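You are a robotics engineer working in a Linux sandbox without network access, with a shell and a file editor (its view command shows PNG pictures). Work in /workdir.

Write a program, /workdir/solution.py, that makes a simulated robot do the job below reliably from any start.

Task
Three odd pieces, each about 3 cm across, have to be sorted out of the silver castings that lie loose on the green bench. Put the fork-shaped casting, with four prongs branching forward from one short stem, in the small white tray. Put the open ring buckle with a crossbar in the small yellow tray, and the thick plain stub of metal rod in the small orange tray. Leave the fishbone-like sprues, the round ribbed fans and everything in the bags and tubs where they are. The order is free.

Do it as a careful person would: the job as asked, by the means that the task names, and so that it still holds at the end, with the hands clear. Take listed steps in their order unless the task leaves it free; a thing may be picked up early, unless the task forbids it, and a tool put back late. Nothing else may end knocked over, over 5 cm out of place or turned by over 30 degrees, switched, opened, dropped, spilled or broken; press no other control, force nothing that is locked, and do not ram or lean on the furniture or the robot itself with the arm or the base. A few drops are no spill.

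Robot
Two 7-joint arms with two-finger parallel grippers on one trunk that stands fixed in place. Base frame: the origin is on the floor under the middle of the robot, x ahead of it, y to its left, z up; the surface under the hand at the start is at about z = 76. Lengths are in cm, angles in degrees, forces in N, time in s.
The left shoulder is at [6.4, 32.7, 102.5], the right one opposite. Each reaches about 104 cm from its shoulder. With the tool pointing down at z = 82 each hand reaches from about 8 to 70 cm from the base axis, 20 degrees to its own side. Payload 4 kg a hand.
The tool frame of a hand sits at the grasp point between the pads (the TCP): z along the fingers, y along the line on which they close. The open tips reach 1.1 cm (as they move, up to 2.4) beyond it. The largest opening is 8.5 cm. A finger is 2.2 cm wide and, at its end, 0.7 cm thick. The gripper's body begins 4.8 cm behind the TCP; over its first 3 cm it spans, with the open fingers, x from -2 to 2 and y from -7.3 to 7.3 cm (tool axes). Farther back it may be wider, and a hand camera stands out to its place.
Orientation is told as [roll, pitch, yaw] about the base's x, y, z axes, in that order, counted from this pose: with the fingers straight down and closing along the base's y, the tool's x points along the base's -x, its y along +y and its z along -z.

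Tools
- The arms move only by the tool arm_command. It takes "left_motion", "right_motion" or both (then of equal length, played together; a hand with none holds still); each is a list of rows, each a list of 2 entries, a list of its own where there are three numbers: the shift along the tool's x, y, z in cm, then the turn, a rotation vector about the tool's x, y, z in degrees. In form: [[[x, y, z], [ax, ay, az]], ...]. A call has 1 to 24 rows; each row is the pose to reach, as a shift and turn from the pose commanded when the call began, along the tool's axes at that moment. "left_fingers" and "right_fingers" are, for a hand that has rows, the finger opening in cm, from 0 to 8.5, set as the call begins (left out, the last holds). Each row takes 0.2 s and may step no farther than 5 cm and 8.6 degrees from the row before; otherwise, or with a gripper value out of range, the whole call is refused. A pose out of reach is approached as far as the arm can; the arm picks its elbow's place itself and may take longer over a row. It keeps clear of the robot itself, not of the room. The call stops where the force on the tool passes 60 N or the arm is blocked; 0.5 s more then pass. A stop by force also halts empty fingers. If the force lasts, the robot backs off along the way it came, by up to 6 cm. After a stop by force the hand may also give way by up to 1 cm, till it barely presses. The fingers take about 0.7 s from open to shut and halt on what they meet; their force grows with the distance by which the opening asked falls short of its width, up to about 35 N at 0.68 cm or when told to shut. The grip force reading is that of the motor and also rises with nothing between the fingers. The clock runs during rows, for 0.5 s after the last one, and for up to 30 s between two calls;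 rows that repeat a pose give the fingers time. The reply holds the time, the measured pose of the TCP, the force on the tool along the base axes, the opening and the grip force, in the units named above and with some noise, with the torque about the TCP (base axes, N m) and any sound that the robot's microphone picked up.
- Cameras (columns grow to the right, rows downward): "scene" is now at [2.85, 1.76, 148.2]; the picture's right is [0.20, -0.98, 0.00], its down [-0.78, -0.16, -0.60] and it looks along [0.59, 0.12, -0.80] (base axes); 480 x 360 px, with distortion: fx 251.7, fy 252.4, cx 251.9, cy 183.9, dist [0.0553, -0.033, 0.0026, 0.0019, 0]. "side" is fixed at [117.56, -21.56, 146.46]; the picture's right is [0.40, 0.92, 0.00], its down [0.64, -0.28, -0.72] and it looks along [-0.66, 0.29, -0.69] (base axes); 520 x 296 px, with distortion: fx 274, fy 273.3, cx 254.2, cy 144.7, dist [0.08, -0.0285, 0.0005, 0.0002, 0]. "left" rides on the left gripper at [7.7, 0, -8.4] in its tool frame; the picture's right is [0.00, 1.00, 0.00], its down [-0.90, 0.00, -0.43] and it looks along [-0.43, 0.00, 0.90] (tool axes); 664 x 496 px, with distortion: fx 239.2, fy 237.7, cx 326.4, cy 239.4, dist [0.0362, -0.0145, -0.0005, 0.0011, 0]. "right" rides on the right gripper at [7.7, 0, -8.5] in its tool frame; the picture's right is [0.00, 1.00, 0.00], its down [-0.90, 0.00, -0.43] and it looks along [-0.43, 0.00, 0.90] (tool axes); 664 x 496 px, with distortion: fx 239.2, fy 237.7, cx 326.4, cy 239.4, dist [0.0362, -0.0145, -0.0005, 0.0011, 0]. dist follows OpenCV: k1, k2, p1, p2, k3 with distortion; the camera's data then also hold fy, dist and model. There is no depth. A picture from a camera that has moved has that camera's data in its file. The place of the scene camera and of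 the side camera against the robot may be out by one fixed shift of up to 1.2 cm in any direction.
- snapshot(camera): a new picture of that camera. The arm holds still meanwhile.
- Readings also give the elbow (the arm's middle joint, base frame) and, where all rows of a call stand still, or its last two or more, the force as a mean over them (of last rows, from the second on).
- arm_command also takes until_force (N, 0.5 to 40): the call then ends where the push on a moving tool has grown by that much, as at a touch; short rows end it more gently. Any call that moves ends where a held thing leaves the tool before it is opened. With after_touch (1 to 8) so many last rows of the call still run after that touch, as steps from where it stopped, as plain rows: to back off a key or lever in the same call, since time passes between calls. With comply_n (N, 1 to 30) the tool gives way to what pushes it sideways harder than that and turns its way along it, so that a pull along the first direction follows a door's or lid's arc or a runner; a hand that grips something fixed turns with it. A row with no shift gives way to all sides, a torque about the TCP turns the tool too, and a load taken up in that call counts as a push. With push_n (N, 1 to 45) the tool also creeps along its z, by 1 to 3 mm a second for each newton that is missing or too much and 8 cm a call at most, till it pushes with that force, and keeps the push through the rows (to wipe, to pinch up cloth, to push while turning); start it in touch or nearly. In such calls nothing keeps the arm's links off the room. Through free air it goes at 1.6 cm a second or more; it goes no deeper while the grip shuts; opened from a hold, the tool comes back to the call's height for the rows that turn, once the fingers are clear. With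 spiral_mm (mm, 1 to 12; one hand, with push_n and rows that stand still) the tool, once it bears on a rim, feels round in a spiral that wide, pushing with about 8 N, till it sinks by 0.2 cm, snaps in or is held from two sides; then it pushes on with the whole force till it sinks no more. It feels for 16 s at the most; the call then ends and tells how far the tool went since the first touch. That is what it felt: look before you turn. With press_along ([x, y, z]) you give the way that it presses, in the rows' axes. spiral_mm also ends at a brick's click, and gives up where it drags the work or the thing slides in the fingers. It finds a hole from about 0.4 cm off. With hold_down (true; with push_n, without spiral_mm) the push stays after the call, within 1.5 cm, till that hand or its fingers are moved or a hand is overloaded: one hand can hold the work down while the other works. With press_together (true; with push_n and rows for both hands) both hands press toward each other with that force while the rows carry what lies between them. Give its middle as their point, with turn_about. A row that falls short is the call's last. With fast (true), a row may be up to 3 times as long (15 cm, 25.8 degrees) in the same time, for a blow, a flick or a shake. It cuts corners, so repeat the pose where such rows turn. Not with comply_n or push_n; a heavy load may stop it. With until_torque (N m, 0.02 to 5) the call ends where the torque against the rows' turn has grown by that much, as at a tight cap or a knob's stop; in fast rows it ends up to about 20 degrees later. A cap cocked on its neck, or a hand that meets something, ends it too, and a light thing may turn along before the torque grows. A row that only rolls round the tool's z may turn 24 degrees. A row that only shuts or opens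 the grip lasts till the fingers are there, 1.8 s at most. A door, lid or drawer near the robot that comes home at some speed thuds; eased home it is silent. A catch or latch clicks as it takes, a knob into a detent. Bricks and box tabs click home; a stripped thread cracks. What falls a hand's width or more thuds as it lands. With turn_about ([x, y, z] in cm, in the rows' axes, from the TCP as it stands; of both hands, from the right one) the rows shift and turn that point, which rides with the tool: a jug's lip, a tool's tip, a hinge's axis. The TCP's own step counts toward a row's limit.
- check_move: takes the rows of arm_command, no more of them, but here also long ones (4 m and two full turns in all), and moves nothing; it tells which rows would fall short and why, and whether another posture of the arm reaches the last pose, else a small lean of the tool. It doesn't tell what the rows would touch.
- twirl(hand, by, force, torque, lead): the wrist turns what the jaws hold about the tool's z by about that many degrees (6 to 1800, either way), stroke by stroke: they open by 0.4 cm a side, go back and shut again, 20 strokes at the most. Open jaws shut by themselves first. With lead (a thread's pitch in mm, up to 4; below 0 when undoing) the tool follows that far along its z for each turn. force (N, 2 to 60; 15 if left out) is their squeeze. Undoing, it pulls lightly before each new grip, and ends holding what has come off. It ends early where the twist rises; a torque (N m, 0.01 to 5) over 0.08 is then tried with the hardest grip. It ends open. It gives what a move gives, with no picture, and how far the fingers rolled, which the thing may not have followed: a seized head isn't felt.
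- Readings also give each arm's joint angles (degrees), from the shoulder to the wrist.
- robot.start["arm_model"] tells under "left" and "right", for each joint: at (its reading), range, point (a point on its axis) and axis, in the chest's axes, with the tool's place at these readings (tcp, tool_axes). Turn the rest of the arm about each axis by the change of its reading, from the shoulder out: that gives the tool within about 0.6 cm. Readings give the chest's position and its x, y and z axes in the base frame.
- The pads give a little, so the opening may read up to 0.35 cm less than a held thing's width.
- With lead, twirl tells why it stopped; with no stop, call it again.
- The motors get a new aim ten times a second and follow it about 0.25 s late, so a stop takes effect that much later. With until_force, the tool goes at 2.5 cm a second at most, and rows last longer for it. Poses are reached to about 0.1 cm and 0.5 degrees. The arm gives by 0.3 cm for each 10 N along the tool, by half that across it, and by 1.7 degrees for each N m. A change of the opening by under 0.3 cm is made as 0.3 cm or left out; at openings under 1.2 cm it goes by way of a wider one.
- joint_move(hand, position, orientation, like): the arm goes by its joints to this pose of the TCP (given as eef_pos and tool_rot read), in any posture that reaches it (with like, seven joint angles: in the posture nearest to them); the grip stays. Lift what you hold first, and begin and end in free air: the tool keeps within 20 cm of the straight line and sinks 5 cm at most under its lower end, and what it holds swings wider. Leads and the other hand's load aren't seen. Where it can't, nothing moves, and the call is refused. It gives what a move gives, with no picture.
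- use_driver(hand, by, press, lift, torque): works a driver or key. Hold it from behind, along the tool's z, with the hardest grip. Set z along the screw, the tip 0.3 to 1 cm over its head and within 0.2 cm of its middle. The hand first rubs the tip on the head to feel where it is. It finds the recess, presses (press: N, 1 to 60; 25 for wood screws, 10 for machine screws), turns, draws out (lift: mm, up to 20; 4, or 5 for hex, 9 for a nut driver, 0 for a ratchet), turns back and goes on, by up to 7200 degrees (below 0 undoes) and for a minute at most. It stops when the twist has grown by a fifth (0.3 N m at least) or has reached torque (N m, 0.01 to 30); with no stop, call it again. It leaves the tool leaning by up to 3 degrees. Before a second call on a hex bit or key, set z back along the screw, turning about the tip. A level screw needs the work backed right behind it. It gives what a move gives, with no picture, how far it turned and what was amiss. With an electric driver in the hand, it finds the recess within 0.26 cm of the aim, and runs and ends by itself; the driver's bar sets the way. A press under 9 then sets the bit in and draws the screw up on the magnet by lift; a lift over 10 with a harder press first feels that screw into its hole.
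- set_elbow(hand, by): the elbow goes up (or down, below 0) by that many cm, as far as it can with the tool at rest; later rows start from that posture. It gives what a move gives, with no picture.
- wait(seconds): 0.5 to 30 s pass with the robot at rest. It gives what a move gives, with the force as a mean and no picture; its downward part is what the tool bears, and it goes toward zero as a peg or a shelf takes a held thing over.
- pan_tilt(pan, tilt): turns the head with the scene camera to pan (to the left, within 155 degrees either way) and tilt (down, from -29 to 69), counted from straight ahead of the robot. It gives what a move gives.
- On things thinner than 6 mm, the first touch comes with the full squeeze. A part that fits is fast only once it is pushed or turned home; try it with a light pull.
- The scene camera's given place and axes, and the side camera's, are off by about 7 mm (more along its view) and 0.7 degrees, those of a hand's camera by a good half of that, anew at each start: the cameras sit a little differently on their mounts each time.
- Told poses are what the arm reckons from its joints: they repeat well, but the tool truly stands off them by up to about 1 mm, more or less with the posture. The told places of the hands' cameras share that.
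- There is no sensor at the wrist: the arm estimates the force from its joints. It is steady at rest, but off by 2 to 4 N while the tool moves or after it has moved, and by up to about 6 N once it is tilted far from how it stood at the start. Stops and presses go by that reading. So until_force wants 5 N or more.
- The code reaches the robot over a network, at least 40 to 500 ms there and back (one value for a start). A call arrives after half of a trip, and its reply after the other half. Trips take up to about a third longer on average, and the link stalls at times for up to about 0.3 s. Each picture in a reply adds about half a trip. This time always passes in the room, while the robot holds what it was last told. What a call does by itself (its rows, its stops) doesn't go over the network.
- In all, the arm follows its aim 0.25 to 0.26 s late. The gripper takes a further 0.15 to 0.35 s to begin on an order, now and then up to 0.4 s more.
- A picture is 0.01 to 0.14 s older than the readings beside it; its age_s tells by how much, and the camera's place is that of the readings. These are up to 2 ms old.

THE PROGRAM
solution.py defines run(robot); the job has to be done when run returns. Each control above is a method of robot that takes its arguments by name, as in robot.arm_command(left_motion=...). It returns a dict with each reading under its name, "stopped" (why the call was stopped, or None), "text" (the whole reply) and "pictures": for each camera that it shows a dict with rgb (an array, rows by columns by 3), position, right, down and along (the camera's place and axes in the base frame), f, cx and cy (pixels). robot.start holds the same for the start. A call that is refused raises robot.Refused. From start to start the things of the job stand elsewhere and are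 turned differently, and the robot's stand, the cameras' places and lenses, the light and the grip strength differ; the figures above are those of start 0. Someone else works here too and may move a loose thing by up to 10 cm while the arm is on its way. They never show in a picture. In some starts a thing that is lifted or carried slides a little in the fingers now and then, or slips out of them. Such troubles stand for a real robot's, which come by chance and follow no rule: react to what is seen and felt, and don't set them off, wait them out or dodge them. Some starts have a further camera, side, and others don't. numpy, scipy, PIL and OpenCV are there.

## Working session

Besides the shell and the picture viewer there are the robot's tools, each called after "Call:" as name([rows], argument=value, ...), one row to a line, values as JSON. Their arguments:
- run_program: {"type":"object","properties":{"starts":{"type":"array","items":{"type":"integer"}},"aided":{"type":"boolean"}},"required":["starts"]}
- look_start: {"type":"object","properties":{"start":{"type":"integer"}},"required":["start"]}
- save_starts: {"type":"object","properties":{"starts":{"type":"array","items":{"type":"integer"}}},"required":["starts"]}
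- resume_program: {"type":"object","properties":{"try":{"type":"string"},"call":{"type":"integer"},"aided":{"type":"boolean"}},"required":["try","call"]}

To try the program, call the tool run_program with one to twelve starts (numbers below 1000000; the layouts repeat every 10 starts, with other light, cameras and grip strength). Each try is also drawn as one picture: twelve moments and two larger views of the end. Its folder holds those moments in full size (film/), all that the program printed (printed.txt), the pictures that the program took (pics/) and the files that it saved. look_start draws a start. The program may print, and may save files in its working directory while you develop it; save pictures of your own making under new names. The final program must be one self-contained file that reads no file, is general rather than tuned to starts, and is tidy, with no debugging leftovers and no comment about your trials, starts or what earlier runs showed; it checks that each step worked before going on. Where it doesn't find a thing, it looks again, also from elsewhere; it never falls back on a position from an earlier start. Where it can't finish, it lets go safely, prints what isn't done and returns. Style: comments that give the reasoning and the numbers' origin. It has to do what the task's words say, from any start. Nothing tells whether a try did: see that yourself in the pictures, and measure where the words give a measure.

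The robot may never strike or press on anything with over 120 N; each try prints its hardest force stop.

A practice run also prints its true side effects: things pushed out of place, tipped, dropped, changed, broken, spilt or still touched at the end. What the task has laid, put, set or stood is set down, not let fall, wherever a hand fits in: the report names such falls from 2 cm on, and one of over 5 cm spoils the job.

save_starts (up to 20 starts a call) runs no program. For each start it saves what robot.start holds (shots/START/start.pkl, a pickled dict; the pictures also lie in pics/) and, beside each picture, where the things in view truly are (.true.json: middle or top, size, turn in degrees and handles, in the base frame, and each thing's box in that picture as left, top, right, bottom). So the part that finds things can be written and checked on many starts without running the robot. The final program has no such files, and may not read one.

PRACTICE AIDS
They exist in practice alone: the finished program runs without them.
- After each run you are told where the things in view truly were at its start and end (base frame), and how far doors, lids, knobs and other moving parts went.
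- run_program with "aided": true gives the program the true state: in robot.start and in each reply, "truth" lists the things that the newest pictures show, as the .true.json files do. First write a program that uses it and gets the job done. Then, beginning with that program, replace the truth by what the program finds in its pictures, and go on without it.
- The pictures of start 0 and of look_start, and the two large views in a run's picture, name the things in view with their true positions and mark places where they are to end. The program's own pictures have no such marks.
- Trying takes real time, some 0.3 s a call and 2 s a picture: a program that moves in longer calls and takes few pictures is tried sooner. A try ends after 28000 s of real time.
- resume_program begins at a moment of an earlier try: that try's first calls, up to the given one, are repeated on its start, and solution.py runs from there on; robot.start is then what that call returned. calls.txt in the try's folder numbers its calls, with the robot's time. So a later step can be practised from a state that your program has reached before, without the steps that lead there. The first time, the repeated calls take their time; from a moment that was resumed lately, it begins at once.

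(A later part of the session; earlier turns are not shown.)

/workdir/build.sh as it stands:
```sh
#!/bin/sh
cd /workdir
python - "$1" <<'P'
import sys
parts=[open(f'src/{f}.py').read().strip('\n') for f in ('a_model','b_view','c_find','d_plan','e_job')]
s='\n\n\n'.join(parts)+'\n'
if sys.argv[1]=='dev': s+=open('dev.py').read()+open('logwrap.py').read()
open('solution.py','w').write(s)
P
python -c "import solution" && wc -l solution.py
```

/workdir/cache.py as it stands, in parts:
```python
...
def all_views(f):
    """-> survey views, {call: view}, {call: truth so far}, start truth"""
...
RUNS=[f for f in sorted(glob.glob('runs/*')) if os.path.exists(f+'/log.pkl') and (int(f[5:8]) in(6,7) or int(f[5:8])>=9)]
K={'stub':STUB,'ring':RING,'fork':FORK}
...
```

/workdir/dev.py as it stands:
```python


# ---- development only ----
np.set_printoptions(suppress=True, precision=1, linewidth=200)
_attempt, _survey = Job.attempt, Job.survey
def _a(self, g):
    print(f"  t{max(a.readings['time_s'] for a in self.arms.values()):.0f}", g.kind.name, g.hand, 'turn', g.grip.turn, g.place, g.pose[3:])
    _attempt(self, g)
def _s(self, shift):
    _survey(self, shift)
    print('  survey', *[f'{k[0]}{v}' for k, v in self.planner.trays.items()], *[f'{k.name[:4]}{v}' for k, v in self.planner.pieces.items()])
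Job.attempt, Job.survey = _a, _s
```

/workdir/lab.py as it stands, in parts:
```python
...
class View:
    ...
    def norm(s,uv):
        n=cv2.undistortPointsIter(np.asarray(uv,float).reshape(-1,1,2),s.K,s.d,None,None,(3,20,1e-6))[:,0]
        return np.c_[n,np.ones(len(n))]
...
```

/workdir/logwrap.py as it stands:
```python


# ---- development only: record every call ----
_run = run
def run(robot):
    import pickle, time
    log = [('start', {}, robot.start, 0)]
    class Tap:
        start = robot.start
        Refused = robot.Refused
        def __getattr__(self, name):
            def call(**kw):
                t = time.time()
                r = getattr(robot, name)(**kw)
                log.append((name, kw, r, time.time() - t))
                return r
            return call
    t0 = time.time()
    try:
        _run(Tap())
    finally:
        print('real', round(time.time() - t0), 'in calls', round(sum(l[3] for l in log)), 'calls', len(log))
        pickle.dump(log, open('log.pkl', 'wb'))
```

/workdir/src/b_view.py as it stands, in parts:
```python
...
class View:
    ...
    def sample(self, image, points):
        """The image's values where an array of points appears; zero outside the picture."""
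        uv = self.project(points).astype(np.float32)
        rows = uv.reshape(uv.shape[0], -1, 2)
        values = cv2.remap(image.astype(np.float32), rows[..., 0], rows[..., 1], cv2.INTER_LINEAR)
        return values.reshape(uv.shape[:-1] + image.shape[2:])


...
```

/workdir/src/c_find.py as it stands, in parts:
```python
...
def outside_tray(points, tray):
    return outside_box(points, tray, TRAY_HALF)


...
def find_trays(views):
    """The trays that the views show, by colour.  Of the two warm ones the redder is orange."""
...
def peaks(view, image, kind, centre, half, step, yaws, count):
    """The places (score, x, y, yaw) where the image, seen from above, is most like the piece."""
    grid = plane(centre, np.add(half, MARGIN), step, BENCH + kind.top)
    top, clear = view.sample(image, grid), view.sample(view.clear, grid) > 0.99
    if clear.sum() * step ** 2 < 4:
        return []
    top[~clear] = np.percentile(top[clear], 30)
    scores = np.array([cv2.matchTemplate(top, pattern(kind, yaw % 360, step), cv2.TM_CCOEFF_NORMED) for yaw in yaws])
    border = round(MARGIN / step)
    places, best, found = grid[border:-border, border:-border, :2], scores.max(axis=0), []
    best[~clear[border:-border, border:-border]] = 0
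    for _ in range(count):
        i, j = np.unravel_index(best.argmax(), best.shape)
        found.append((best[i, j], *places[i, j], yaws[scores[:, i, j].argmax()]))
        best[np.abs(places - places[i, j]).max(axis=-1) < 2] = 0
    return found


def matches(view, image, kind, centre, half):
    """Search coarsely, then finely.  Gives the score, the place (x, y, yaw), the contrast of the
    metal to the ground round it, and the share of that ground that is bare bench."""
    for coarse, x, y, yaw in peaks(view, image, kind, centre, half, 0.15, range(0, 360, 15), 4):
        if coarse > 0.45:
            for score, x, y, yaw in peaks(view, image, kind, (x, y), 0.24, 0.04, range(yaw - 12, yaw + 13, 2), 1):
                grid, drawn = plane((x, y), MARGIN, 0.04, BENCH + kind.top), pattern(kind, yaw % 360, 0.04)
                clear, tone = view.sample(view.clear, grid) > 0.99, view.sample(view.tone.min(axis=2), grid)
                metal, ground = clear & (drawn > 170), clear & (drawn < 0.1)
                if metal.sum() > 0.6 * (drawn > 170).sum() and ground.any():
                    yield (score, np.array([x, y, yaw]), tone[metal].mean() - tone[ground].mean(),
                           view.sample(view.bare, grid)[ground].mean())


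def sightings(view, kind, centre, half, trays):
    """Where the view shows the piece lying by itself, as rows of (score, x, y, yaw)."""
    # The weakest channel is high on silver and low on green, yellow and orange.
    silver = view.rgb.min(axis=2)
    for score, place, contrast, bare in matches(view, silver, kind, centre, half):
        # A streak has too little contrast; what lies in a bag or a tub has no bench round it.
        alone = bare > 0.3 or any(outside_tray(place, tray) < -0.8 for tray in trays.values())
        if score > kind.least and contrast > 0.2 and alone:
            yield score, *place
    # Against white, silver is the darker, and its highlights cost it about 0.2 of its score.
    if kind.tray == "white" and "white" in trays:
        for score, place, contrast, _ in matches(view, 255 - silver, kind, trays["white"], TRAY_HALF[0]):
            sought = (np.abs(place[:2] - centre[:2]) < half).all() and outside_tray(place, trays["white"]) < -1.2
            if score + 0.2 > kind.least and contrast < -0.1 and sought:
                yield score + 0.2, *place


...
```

```bash
cd /workdir && python - <<'P'
p='src/c_find.py'; s=open(p).read()
s=s.replace('''    """Search coarsely, then finely.  Gives the score, the place (x, y, yaw), the contrast of the
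    metal to the ground round it, and the share of that ground that is bare bench."""''','''    """Search coarsely, then finely.  Gives the score, the place (x, y, yaw), how many times as
    bright as the ground round it the metal is, and the share of that ground that is bare bench."""''')
s=s.replace('''clear, tone = view.sample(view.clear, grid) > 0.99, view.sample(view.tone.min(axis=2), grid)''','''clear, top = view.sample(view.clear, grid) > 0.99, view.sample(image, grid) + 4''')
s=s.replace('''                    yield (score, np.array([x, y, yaw]), tone[metal].mean() - tone[ground].mean(),''','''                    yield (score, np.array([x, y, yaw]), top[metal].mean() / top[ground].mean(),''')
s=s.replace("contrast > 0.2 and alone","contrast > 1.3 and alone")
s=s.replace('''matches(view, 255 - silver, kind,''','''matches(view, -1.0 * silver, kind,''')
s=s.replace("view.sample(image, grid) + 4","view.sample(image, grid)")
s=s.replace("top[metal].mean() / top[ground].mean()","top[metal].mean() / (top[ground].mean() + 1e-3)")
s=s.replace("contrast < -0.1 and sought","contrast < 0.92 and sought")
open(p,'w').write(s)
P
cat > t24.py <<'P'
exec(open('cache.py').read())
from multiprocessing import Pool
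def one(f):
    cv2.setNumThreads(1)
    S,V,TT,T=all_views(f); out=[]; trays=find_trays(S)
    for i,v in list(V.items())[10:]:
        sil=v.rgb.min(axis=2)
        for n,k in K.items():
            if n not in TT[i]: continue
            p=TT[i][n]
            if p[2]>76.7: continue
            where=next((c for c,t in trays.items() if outside_tray(p,t)<0),'bench')
            if np.linalg.norm(v.position-p[:3])>45: continue
            m=[(a,c,d,np.linalg.norm(b[:2]-p[:2])) for a,b,c,d in matches(v,-1.*sil if where=='white' else sil,k,p,1.0)]
            out.append((f,i,n,where,np.linalg.norm(v.position-p[:3]),*(max(m) if m else (0,0,0,0))))
    return out
with Pool(2) as P: R=sum(P.map(one,[r for r in RUNS if '006' not in r]),[])
for n in K:
    for w in ('bench','white','yellow','orange'):
        for lo,hi in((0,22),(22,45)):
            t=np.array([r[5:] for r in R if r[2]==n and r[3]==w and lo<r[4]<hi]).reshape(-1,4)
            ok=t[t[:,0]>0]
            if len(ok): print(n,w,lo,len(t),len(ok),'score',np.percentile(ok[:,0],[0,10,50,90]),'ratio',np.percentile(ok[:,1],[0,10,50,90,100]),'err',np.percentile(ok[:,3],[50,90]))
P
time OMP_NUM_THREADS=1 python t24.py
```

```text
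stub bench 0 10 10 score [0.95 0.95 0.97 0.98] ratio [2.61 2.95 3.23 3.42 3.47] err [0.09 0.16]
stub bench 22 12 8 score [0.64 0.85 0.98 0.98] ratio [2.54 2.79 3.18 3.34 3.41] err [0.13 0.55]
stub orange 0 16 13 score [0.93 0.93 0.96 0.98] ratio [2.56 2.6  2.96 3.28 4.01] err [0.13 0.23]
stub orange 22 142 112 score [0.51 0.9  0.96 0.97] ratio [1.49 2.29 2.78 3.4  3.86] err [0.19 0.43]
ring bench 0 23 21 score [0.86 0.87 0.91 0.95] ratio [2.56 2.68 3.14 3.94 4.04] err [0.11 0.19]
ring bench 22 38 21 score [0.88 0.9  0.94 0.95] ratio [2.17 2.27 2.98 3.25 3.35] err [0.11 0.2 ]
ring yellow 0 9 8 score [0.73 0.81 0.89 0.94] ratio [2.03 2.07 2.27 2.5  2.72] err [0.13 0.29]
ring yellow 22 105 82 score [0.66 0.82 0.87 0.91] ratio [1.68 1.75 1.98 2.37 2.54] err [0.32 0.49]
fork bench 0 31 28 score [0.79 0.84 0.91 0.93] ratio [2.41 2.56 2.9  3.29 3.41] err [0.12 0.21]
fork bench 22 148 118 score [0.56 0.78 0.88 0.91] ratio [1.76 1.89 2.14 2.57 3.23] err [0.16 0.3 ]
fork white 0 3 3 score [0.58 0.6  0.68 0.7 ] ratio [0.66 0.67 0.71 0.79 0.81] err [0.16 0.19]
fork white 22 41 19 score [0.55 0.56 0.63 0.68] ratio [0.77 0.79 0.84 0.86 0.87] err [0.24 0.44]
real	0m28.963s
user	0m48.773s
sys	0m2.231s
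```

```bash
cd /workdir && sed -i 's/contrast > 1.3 and/contrast > 1.35 and/' src/c_find.py && cat show.py pic.py && python show.py runs/009_start30 46 100 ring && python show.py runs/009_start30 166 335 ring | grep -v snapshot | cut -c1-210
```

```text
import sys,pickle,numpy as np
from scipy.spatial.transform import Rotation as Rot
from data import NAMES
np.set_printoptions(suppress=True,precision=2,linewidth=200)
f=sys.argv[1]; t0=float(sys.argv[2]); t1=float(sys.argv[3]); L=pickle.load(open(f+'/log.pkl','rb')); T=0
for i,(n,kw,r,t) in enumerate(L):
    T=r.get('time_s',T)
    if not t0<=T<=t1 or i==0: continue
    if n=='snapshot':
        print(i,'  snap',kw['camera'],[(NAMES[x['name']],x['centre'],x['yaw'],x.get('tilt')) for x in r.get('truth',[]) if x['name'] in NAMES and (len(sys.argv)<5 or NAMES[x['name']]==sys.argv[4])]); continue
    h=kw.get('hand') or ('left' if 'left_motion' in kw else 'right')
    R=Rot.from_euler('xyz',r[h+'_tool_rot'],degrees=True).as_matrix()@np.diag([-1,1,-1.])
    print(i,f't{T:.1f} ({t:.0f}s)',h[0],len(kw.get(h+'_motion',[])),'G' if 'until_force' in kw else '',kw.get(h+'_fingers',''),r[h+'_eef_pos'],f'h{np.degrees(np.arctan2(R[1,0],R[0,0])):.0f} p{np.degrees(np.arcsin(R[2,0])):.0f}','F',r[h+'_force'],'w',r[h+'_grip_width'],r[h+'_grasp_force'],(r['stopped'] or '')[11:60])
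import sys,pickle,numpy as np,cv2
f=sys.argv[1]; L=pickle.load(open(f+'/log.pkl','rb')); ims=[]
for i in map(int,sys.argv[2:]):
    n,kw,r,t=L[i]; im=r['pictures'][kw['camera']]['rgb'].astype(np.uint8)[:400,66:598].copy(); cv2.putText(im,str(i),(5,20),0,.7,(255,0,0),2); ims.append(im)
while len(ims)%3: ims.append(ims[0]*0)
cv2.imwrite('view/m.png',np.vstack([np.hstack(ims[i:i+3]) for i in range(0,len(ims),3)])[...,::-1])
24 t78.3 (28s) l 3   [70.87, 4.62, 97.09] h-6 p8 F [0.0, 2.5, -2.1] w 8.52 0.0 
25 t79.8 (2s) l 1  4.5 [70.87, 4.63, 97.07] h-6 p8 F [0.1, 2.6, -1.9] w 4.52 0.1 
26 t81.5 (2s) l 5   [74.64, 3.09, 82.88] h-6 p8 F [0.8, 1.8, -1.6] w 4.52 0.0 
27   snap left [('ring', [74.3, 3.2, 76.2], -94.0, 0)]
28 t83.1 (1s) l 1  3.2 [74.58, 3.02, 82.93] h-6 p8 F [1.0, 2.1, -0.6] w 3.24 0.0 
29 t85.3 (3s) l 5 G  [74.49, 3.23, 79.05] h-3 p8 F [0.7, 1.9, -0.9] w 3.24 0.1 
30 t86.6 (2s) l 3 G  [74.5, 3.29, 78.39] h-2 p8 F [1.0, 2.5, 1.3] w 3.24 0.2 
31 t87.7 (2s) l 1  2.0500000000000003 [74.46, 3.27, 78.46] h-2 p8 F [0.2, 1.1, 1.2] w 2.31 17.1 
32 t88.7 (3s) l 2   [74.47, 3.26, 78.45] h-2 p8 F [-0.6, 1.6, 1.3] w 2.31 16.7 
33 t90.5 (5s) l 5   [74.45, 3.27, 82.48] h-2 p8 F [0.3, 2.1, -3.5] w 2.31 16.8 
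34 t92.3 (5s) l 6   [79.62, 5.14, 82.73] h7 p22 F [-0.3, 2.8, -1.2] w 1.92 0.1 row 4 (left hand): the held thing left the tool; 
35 t93.4 (2s) l 1  3.2 [79.61, 5.19, 82.72] h7 p21 F [-0.1, 2.2, -1.1] w 3.24 0.3 
36 t95.3 (3s) l 6   [78.16, 5.65, 97.07] h7 p21 F [0.1, 1.7, -4.0] w 3.24 0.0 
37 t96.7 (2s) l 4   [70.95, 2.03, 96.91] h-21 p25 F [0.0, 2.4, -2.0] w 3.24 0.1 
38   snap left [('ring', [76.0, 5.2, 76.2], -46.0, 180)]
39 t98.6 (2s) l 4   [75.15, 13.33, 97.01] h-21 p25 F [-0.4, 3.0, -2.9] w 3.24 0.0 
40   snap left [('ring', [76.0, 5.2, 76.2], -46.0, 180)]
74 t166.5 (4s) l 6   [78.33, -5.77, 97.05] h-28 p28 F [-0.2, 1.7, -2.9] w 1.68 0.0 
75 t170.4 (8s) l 10   [74.52, 4.98, 97.08] h45 p40 F [-0.4, 2.1, -2.7] w 1.68 0.0 
76 t171.9 (3s) l 1  4.5 [74.49, 4.94, 97.03] h45 p40 F [-0.8, 2.6, -2.6] w 4.49 0.1 
77 t173.5 (2s) l 5   [75.42, 4.53, 83.01] h45 p40 F [-0.2, 4.8, -0.7] w 4.49 0.0 
78   snap left [('ring', [76.0, 5.2, 76.2], -46.0, 180)]
79 t175.1 (2s) l 1  3.2 [75.39, 4.5, 83.0] h45 p40 F [-0.9, 5.0, -0.8] w 3.2 0.0 
80 t177.4 (4s) l 5 G  [75.23, 4.43, 80.28] h45 p40 F [0.1, 5.4, -0.9] w 3.2 0.0 row 5 (left hand): the force on the tool changed 
81 t178.3 (1s) l 1  3.2 [75.31, 4.52, 80.28] h45 p40 F [0.3, 4.5, -1.3] w 3.2 0.0 
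82 t180.1 (3s) l 6   [74.85, 4.7, 97.06] h45 p40 F [0.0, 4.2, -3.2] w 3.2 0.1 
83 t182.8 (4s) l 10   [66.56, 1.6, 97.0] h-22 p25 F [3.2, 2.2, -3.6] w 3.2 0.1 
84   snap left [('ring', [76.0, 5.2, 76.2], -46.0, 180)]
85 t185.3 (3s) l 4   [71.08, 12.67, 97.0] h-23 p25 F [1.7, 2.6, -2.9] w 3.2 0.0 
86   snap left [('ring', [76.0, 5.2, 76.2], -46.0, 180)]
87 t192.0 (9s) l 13   [34.07, 45.97, 106.1] h-45 p0 F [0.6, 1.1, -1.7] w 3.2 0.1 
88 t196.8 (9s) r 17   [75.78, 5.0, 96.98] h45 p28 F [0.6, -1.5, -0.7] w 8.52 0.1 
89 t199.0 (3s) r 1  4.5 [75.77, 4.99, 96.91] h45 p28 F [0.8, -0.8, 0.1] w 4.52 0.1 
90 t200.6 (4s) r 5   [75.9, 4.96, 83.12] h45 p28 F [1.5, 0.4, 0.3] w 4.52 0.1 
91   snap right [('ring', [76.0, 5.2, 76.2], -46.0, 180)]
92 t202.2 (2s) r 1  3.2 [75.85, 4.95, 83.07] h45 p28 F [1.3, -0.3, 0.3] w 3.24 0.0 
93 t204.3 (5s) r 5 G  [75.64, 4.76, 80.82] h45 p29 F [0.5, -0.6, 1.9] w 3.24 0.8 row 5 (right hand): the force on the tool changed
94 t205.2 (2s) r 1  3.24 [75.65, 4.76, 80.81] h45 p28 F [1.0, -1.0, 2.3] w 3.24 0.5 
95 t207.0 (3s) r 6   [75.53, 4.84, 96.95] h45 p28 F [1.2, -0.5, 0.0] w 3.24 0.0 
96 t208.2 (2s) r 3   [72.43, -3.96, 96.95] h29 p25 F [1.1, -0.4, 0.4] w 3.24 0.0 
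97   snap right [('ring', [76.0, 5.2, 76.2], -46.0, 180)]
98 t210.1 (3s) r 4   [66.6, 6.79, 96.97] h29 p25 F [1.1, -0.2, 0.4] w 3.24 0.1 
99   snap right [('ring', [76.0, 5.2, 76.2], -46.0, 180)]
100 t218.1 (10s) r 16   [34.05, -45.93, 106.25] h45 p-0 F [0.0, -0.4, 0.2] w 3.24 0.0 
101 t222.5 (7s) l 15   [75.75, 5.17, 97.16] h-45 p22 F [-0.7, 2.0, -1.4] w 3.2 0.1 
102 t224.7 (3s) l 1  4.5 [75.75, 5.18, 97.07] h-45 p22 F [-0.2, 1.5, -0.8] w 4.49 0.0 
103 t226.5 (3s) l 5   [75.87, 5.04, 83.11] h-45 p22 F [1.7, 2.4, -2.5] w 4.49 0.0 
104   snap left [('ring', [76.0, 5.2, 76.2], -46.0, 180)]
105 t228.0 (2s) l 1  2.8 [75.86, 5.04, 83.08] h-45 p22 F [1.5, 2.2, -2.2] w 2.79 0.1 
106 t230.1 (3s) l 5 G  [75.89, 5.4, 80.99] h-47 p22 F [1.4, 3.1, 0.3] w 2.79 0.0 row 5 (left hand): the force on the tool changed 
107 t230.9 (2s) l 1  2.8 [75.91, 5.4, 81.0] h-47 p22 F [1.3, 3.2, 1.0] w 2.79 0.0 
108 t232.8 (3s) l 6   [75.92, 5.42, 96.97] h-47 p22 F [-0.7, 1.9, -2.3] w 2.79 0.1 
109 t234.4 (2s) l 4   [67.22, 2.38, 96.99] h-21 p25 F [-0.7, 2.8, -3.7] w 2.79 0.1 
110   snap left [('ring', [76.0, 5.2, 76.2], -46.0, 180)]
111 t236.2 (2s) l 4   [71.59, 13.52, 96.99] h-21 p25 F [-0.8, 2.1, -2.8] w 2.79 0.1 
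112   snap left [('ring', [76.0, 5.2, 76.2], -46.0, 180)]
113 t240.9 (6s) l 4   [75.38, 5.82, 97.0] h-45 p40 F [-1.0, 4.2, -4.1] w 2.79 0.1 
114 t242.3 (2s) l 1  4.5 [75.43, 5.82, 96.96] h-45 p40 F [-0.9, 4.4, -3.3] w 4.49 0.0 
115 t244.0 (3s) l 5   [75.38, 5.77, 83.07] h-45 p40 F [1.7, 4.2, -2.0] w 4.49 0.0 
116   snap left [('ring', [76.0, 5.2, 76.2], -46.0, 180)]
117 t245.5 (2s) l 1  2.8 [75.39, 5.8, 83.05] h-45 p40 F [1.2, 4.2, -3.1] w 2.79 0.0 
118 t247.8 (4s) l 5 G  [75.39, 5.85, 80.21] h-45 p40 F [-0.9, 4.3, -4.0] w 2.79 0.0 row 5 (left hand): the force on the tool changed 
119 t248.7 (1s) l 1  2.8 [75.3, 5.84, 80.2] h-45 p40 F [0.1, 4.1, -3.4] w 2.79 0.0 
120 t250.7 (3s) l 7   [75.34, 5.86, 96.91] h-45 p40 F [0.4, 2.2, -2.8] w 2.79 0.1 
121 t252.3 (3s) l 4   [66.59, 2.85, 97.09] h-22 p25 F [0.2, 2.2, -1.1] w 2.79 0.1 
122   snap left [('ring', [76.0, 5.2, 76.2], -46.0, 180)]
123 t253.8 (2s) l 3   [70.93, 13.89, 96.93] h-21 p25 F [-0.2, 3.7, -2.9] w 2.79 0.0 
124   snap left [('ring', [76.0, 5.2, 76.2], -46.0, 180)]
125 t259.7 (7s) l 10   [74.55, 5.05, 96.96] h45 p40 F [-0.2, 3.6, -2.3] w 2.79 0.1 
126 t261.1 (2s) l 1  4.5 [74.55, 5.07, 97.01] h45 p40 F [-0.2, 2.8, -2.2] w 4.49 0.0 
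127 t262.8 (3s) l 5   [75.44, 4.56, 82.96] h45 p40 F [-0.7, 3.1, -3.2] w 4.49 0.0 
128   snap left [('ring', [76.0, 5.2, 76.2], -46.0, 180)]
129 t264.3 (2s) l 1  3.2 [75.44, 4.54, 82.97] h45 p40 F [0.3, 3.8, -3.1] w 3.2 0.1 
130 t266.6 (3s) l 5 G  [75.3, 4.6, 79.03] h45 p40 F [-0.4, 3.8, -1.8] w 3.2 0.0 
131 t267.8 (2s) l 3 G  [75.26, 4.64, 78.39] h45 p40 F [-2.2, 4.4, 0.9] w 3.16 0.0 
132 t269.7 (3s) l 1  2.0500000000000003 [75.12, 4.25, 78.59] h45 p40 F [-0.6, 4.4, -3.0] w 2.08 0.1 row 1 (left hand): the held thing left the tool; 
133 t271.0 (2s) l 1  3.2 [75.12, 4.21, 78.63] h45 p40 F [-0.6, 4.5, -3.1] w 3.2 0.1 
134 t273.1 (4s) l 7   [74.17, 4.6, 97.03] h45 p40 F [-0.6, 3.2, -3.2] w 3.2 0.0 
135 t275.9 (4s) l 10   [66.35, 1.25, 97.06] h-23 p25 F [-0.7, 3.4, -2.3] w 3.2 0.0 
136   snap left [('ring', [76.4, 5.5, 76.2], -44.0, 180)]
137 t277.6 (3s) l 4   [70.97, 12.48, 96.89] h-22 p25 F [-0.2, 3.4, -3.6] w 3.2 0.0 
138   snap left [('ring', [76.4, 5.5, 76.2], -44.0, 180)]
139 t283.8 (8s) l 10   [74.52, 5.6, 97.07] h45 p38 F [0.1, 4.7, -2.3] w 3.16 0.1 
140 t285.1 (2s) l 1  4.5 [74.5, 5.56, 97.07] h45 p38 F [0.2, 5.0, -2.5] w 4.49 0.1 
141 t286.9 (3s) l 5   [76.03, 4.95, 82.98] h45 p38 F [0.3, 4.1, -2.0] w 4.49 0.1 
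142   snap left [('ring', [76.4, 5.5, 76.2], -44.0, 180)]
143 t288.2 (2s) l 1  3.2 [76.01, 4.97, 82.95] h45 p38 F [0.3, 4.3, -2.2] w 3.2 0.1 
144 t290.5 (4s) l 5 G  [75.72, 4.92, 80.34] h45 p38 F [-0.8, 3.6, -1.2] w 3.2 0.0 row 5 (left hand): the force on the tool changed 
145 t291.4 (2s) l 1  3.2 [75.63, 4.98, 80.36] h45 p38 F [-0.6, 3.1, -0.8] w 3.2 0.1 
146 t293.2 (3s) l 6   [74.71, 5.31, 97.01] h45 p38 F [-0.6, 3.8, -2.2] w 3.16 0.0 
147 t295.9 (4s) l 10   [66.99, 1.94, 97.1] h-22 p25 F [0.8, 3.2, -5.1] w 3.2 0.0 
148   snap left [('ring', [76.4, 5.5, 76.2], -44.0, 180)]
149 t297.7 (3s) l 4   [71.33, 13.27, 96.84] h-22 p25 F [-1.2, 2.5, -1.4] w 3.2 0.1 
150   snap left [('ring', [76.4, 5.5, 76.2], -44.0, 180)]
151 t302.6 (6s) l 4   [75.74, 6.09, 97.0] h-43 p40 F [-0.1, 3.0, -3.3] w 3.2 0.0 
152 t303.9 (2s) l 1  4.5 [75.77, 6.13, 96.92] h-43 p40 F [-0.1, 3.1, -3.1] w 4.49 0.1 
153 t305.5 (2s) l 5   [75.93, 6.12, 83.11] h-43 p40 F [0.0, 4.4, -2.0] w 4.49 0.1 
154   snap left [('ring', [76.4, 5.5, 76.2], -44.0, 180)]
155 t307.1 (2s) l 1  2.8 [75.88, 6.1, 83.06] h-43 p40 F [0.2, 4.2, -2.4] w 2.79 0.1 
156 t309.4 (11s) l 5 G  [75.73, 6.23, 79.06] h-45 p40 F [0.3, 3.4, -1.9] w 2.79 0.0 
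157 t310.6 (10s) l 3 G  [75.7, 6.23, 78.44] h-45 p40 F [-1.9, 3.9, 1.4] w 2.79 0.1 
158 t312.0 (13s) l 1  1.42 [75.72, 6.14, 78.52] h-46 p40 F [-1.8, 4.5, 1.6] w 1.76 19.8 
159 t313.1 (3s) l 2   [75.72, 6.14, 78.52] h-46 p40 F [-1.7, 4.3, 1.5] w 1.76 19.8 
160 t314.9 (10s) l 5   [75.74, 6.09, 82.54] h-45 p40 F [-0.7, 4.3, -2.4] w 1.76 19.7 
161 t317.0 (5s) l 6   [84.79, 6.87, 82.4] h-57 p40 F [-1.2, 2.7, -3.8] w 1.76 19.7 
162   snap left [('ring', [85.6, 5.8, 80.1], -70.0, 179)]
163 t319.7 (6s) l 8 G  [84.92, 6.67, 78.78] h-57 p40 F [-0.2, 3.4, -1.9] w 1.76 20.0 
164 t321.4 (3s) l 1  2.52 [84.91, 6.66, 78.88] h-57 p40 F [-0.1, 2.9, -2.5] w 2.56 0.0 
165 t322.9 (2s) l 4   [84.88, 6.86, 83.49] h-57 p40 F [0.8, 2.2, -4.0] w 2.56 0.2 
166   snap left [('ring', [85.6, 5.6, 76.4], -71.0, 180)]
167 t325.1 (3s) l 6   [84.88, 6.8, 96.96] h-57 p40 F [0.9, 2.2, -4.4] w 2.56 0.0 
168 t330.0 (7s) l 17   [33.85, 45.8, 105.99] h-45 p0 F [0.2, 0.9, -1.3] w 2.56 0.1 
169 t332.8 (3s) l 0   [33.96, 46.02, 105.95] h-45 p-0 F [2.9, 0.0, -1.7] w 2.56 0.0 
170 t334.9 (2s) r 0   [34.06, -45.95, 106.01] h45 p-0 F [-0.6, -0.4, 1.8] w 3.24 0.1 
```

```bash
cd /workdir && ./build.sh dev
```

```text
1052 solution.py
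```

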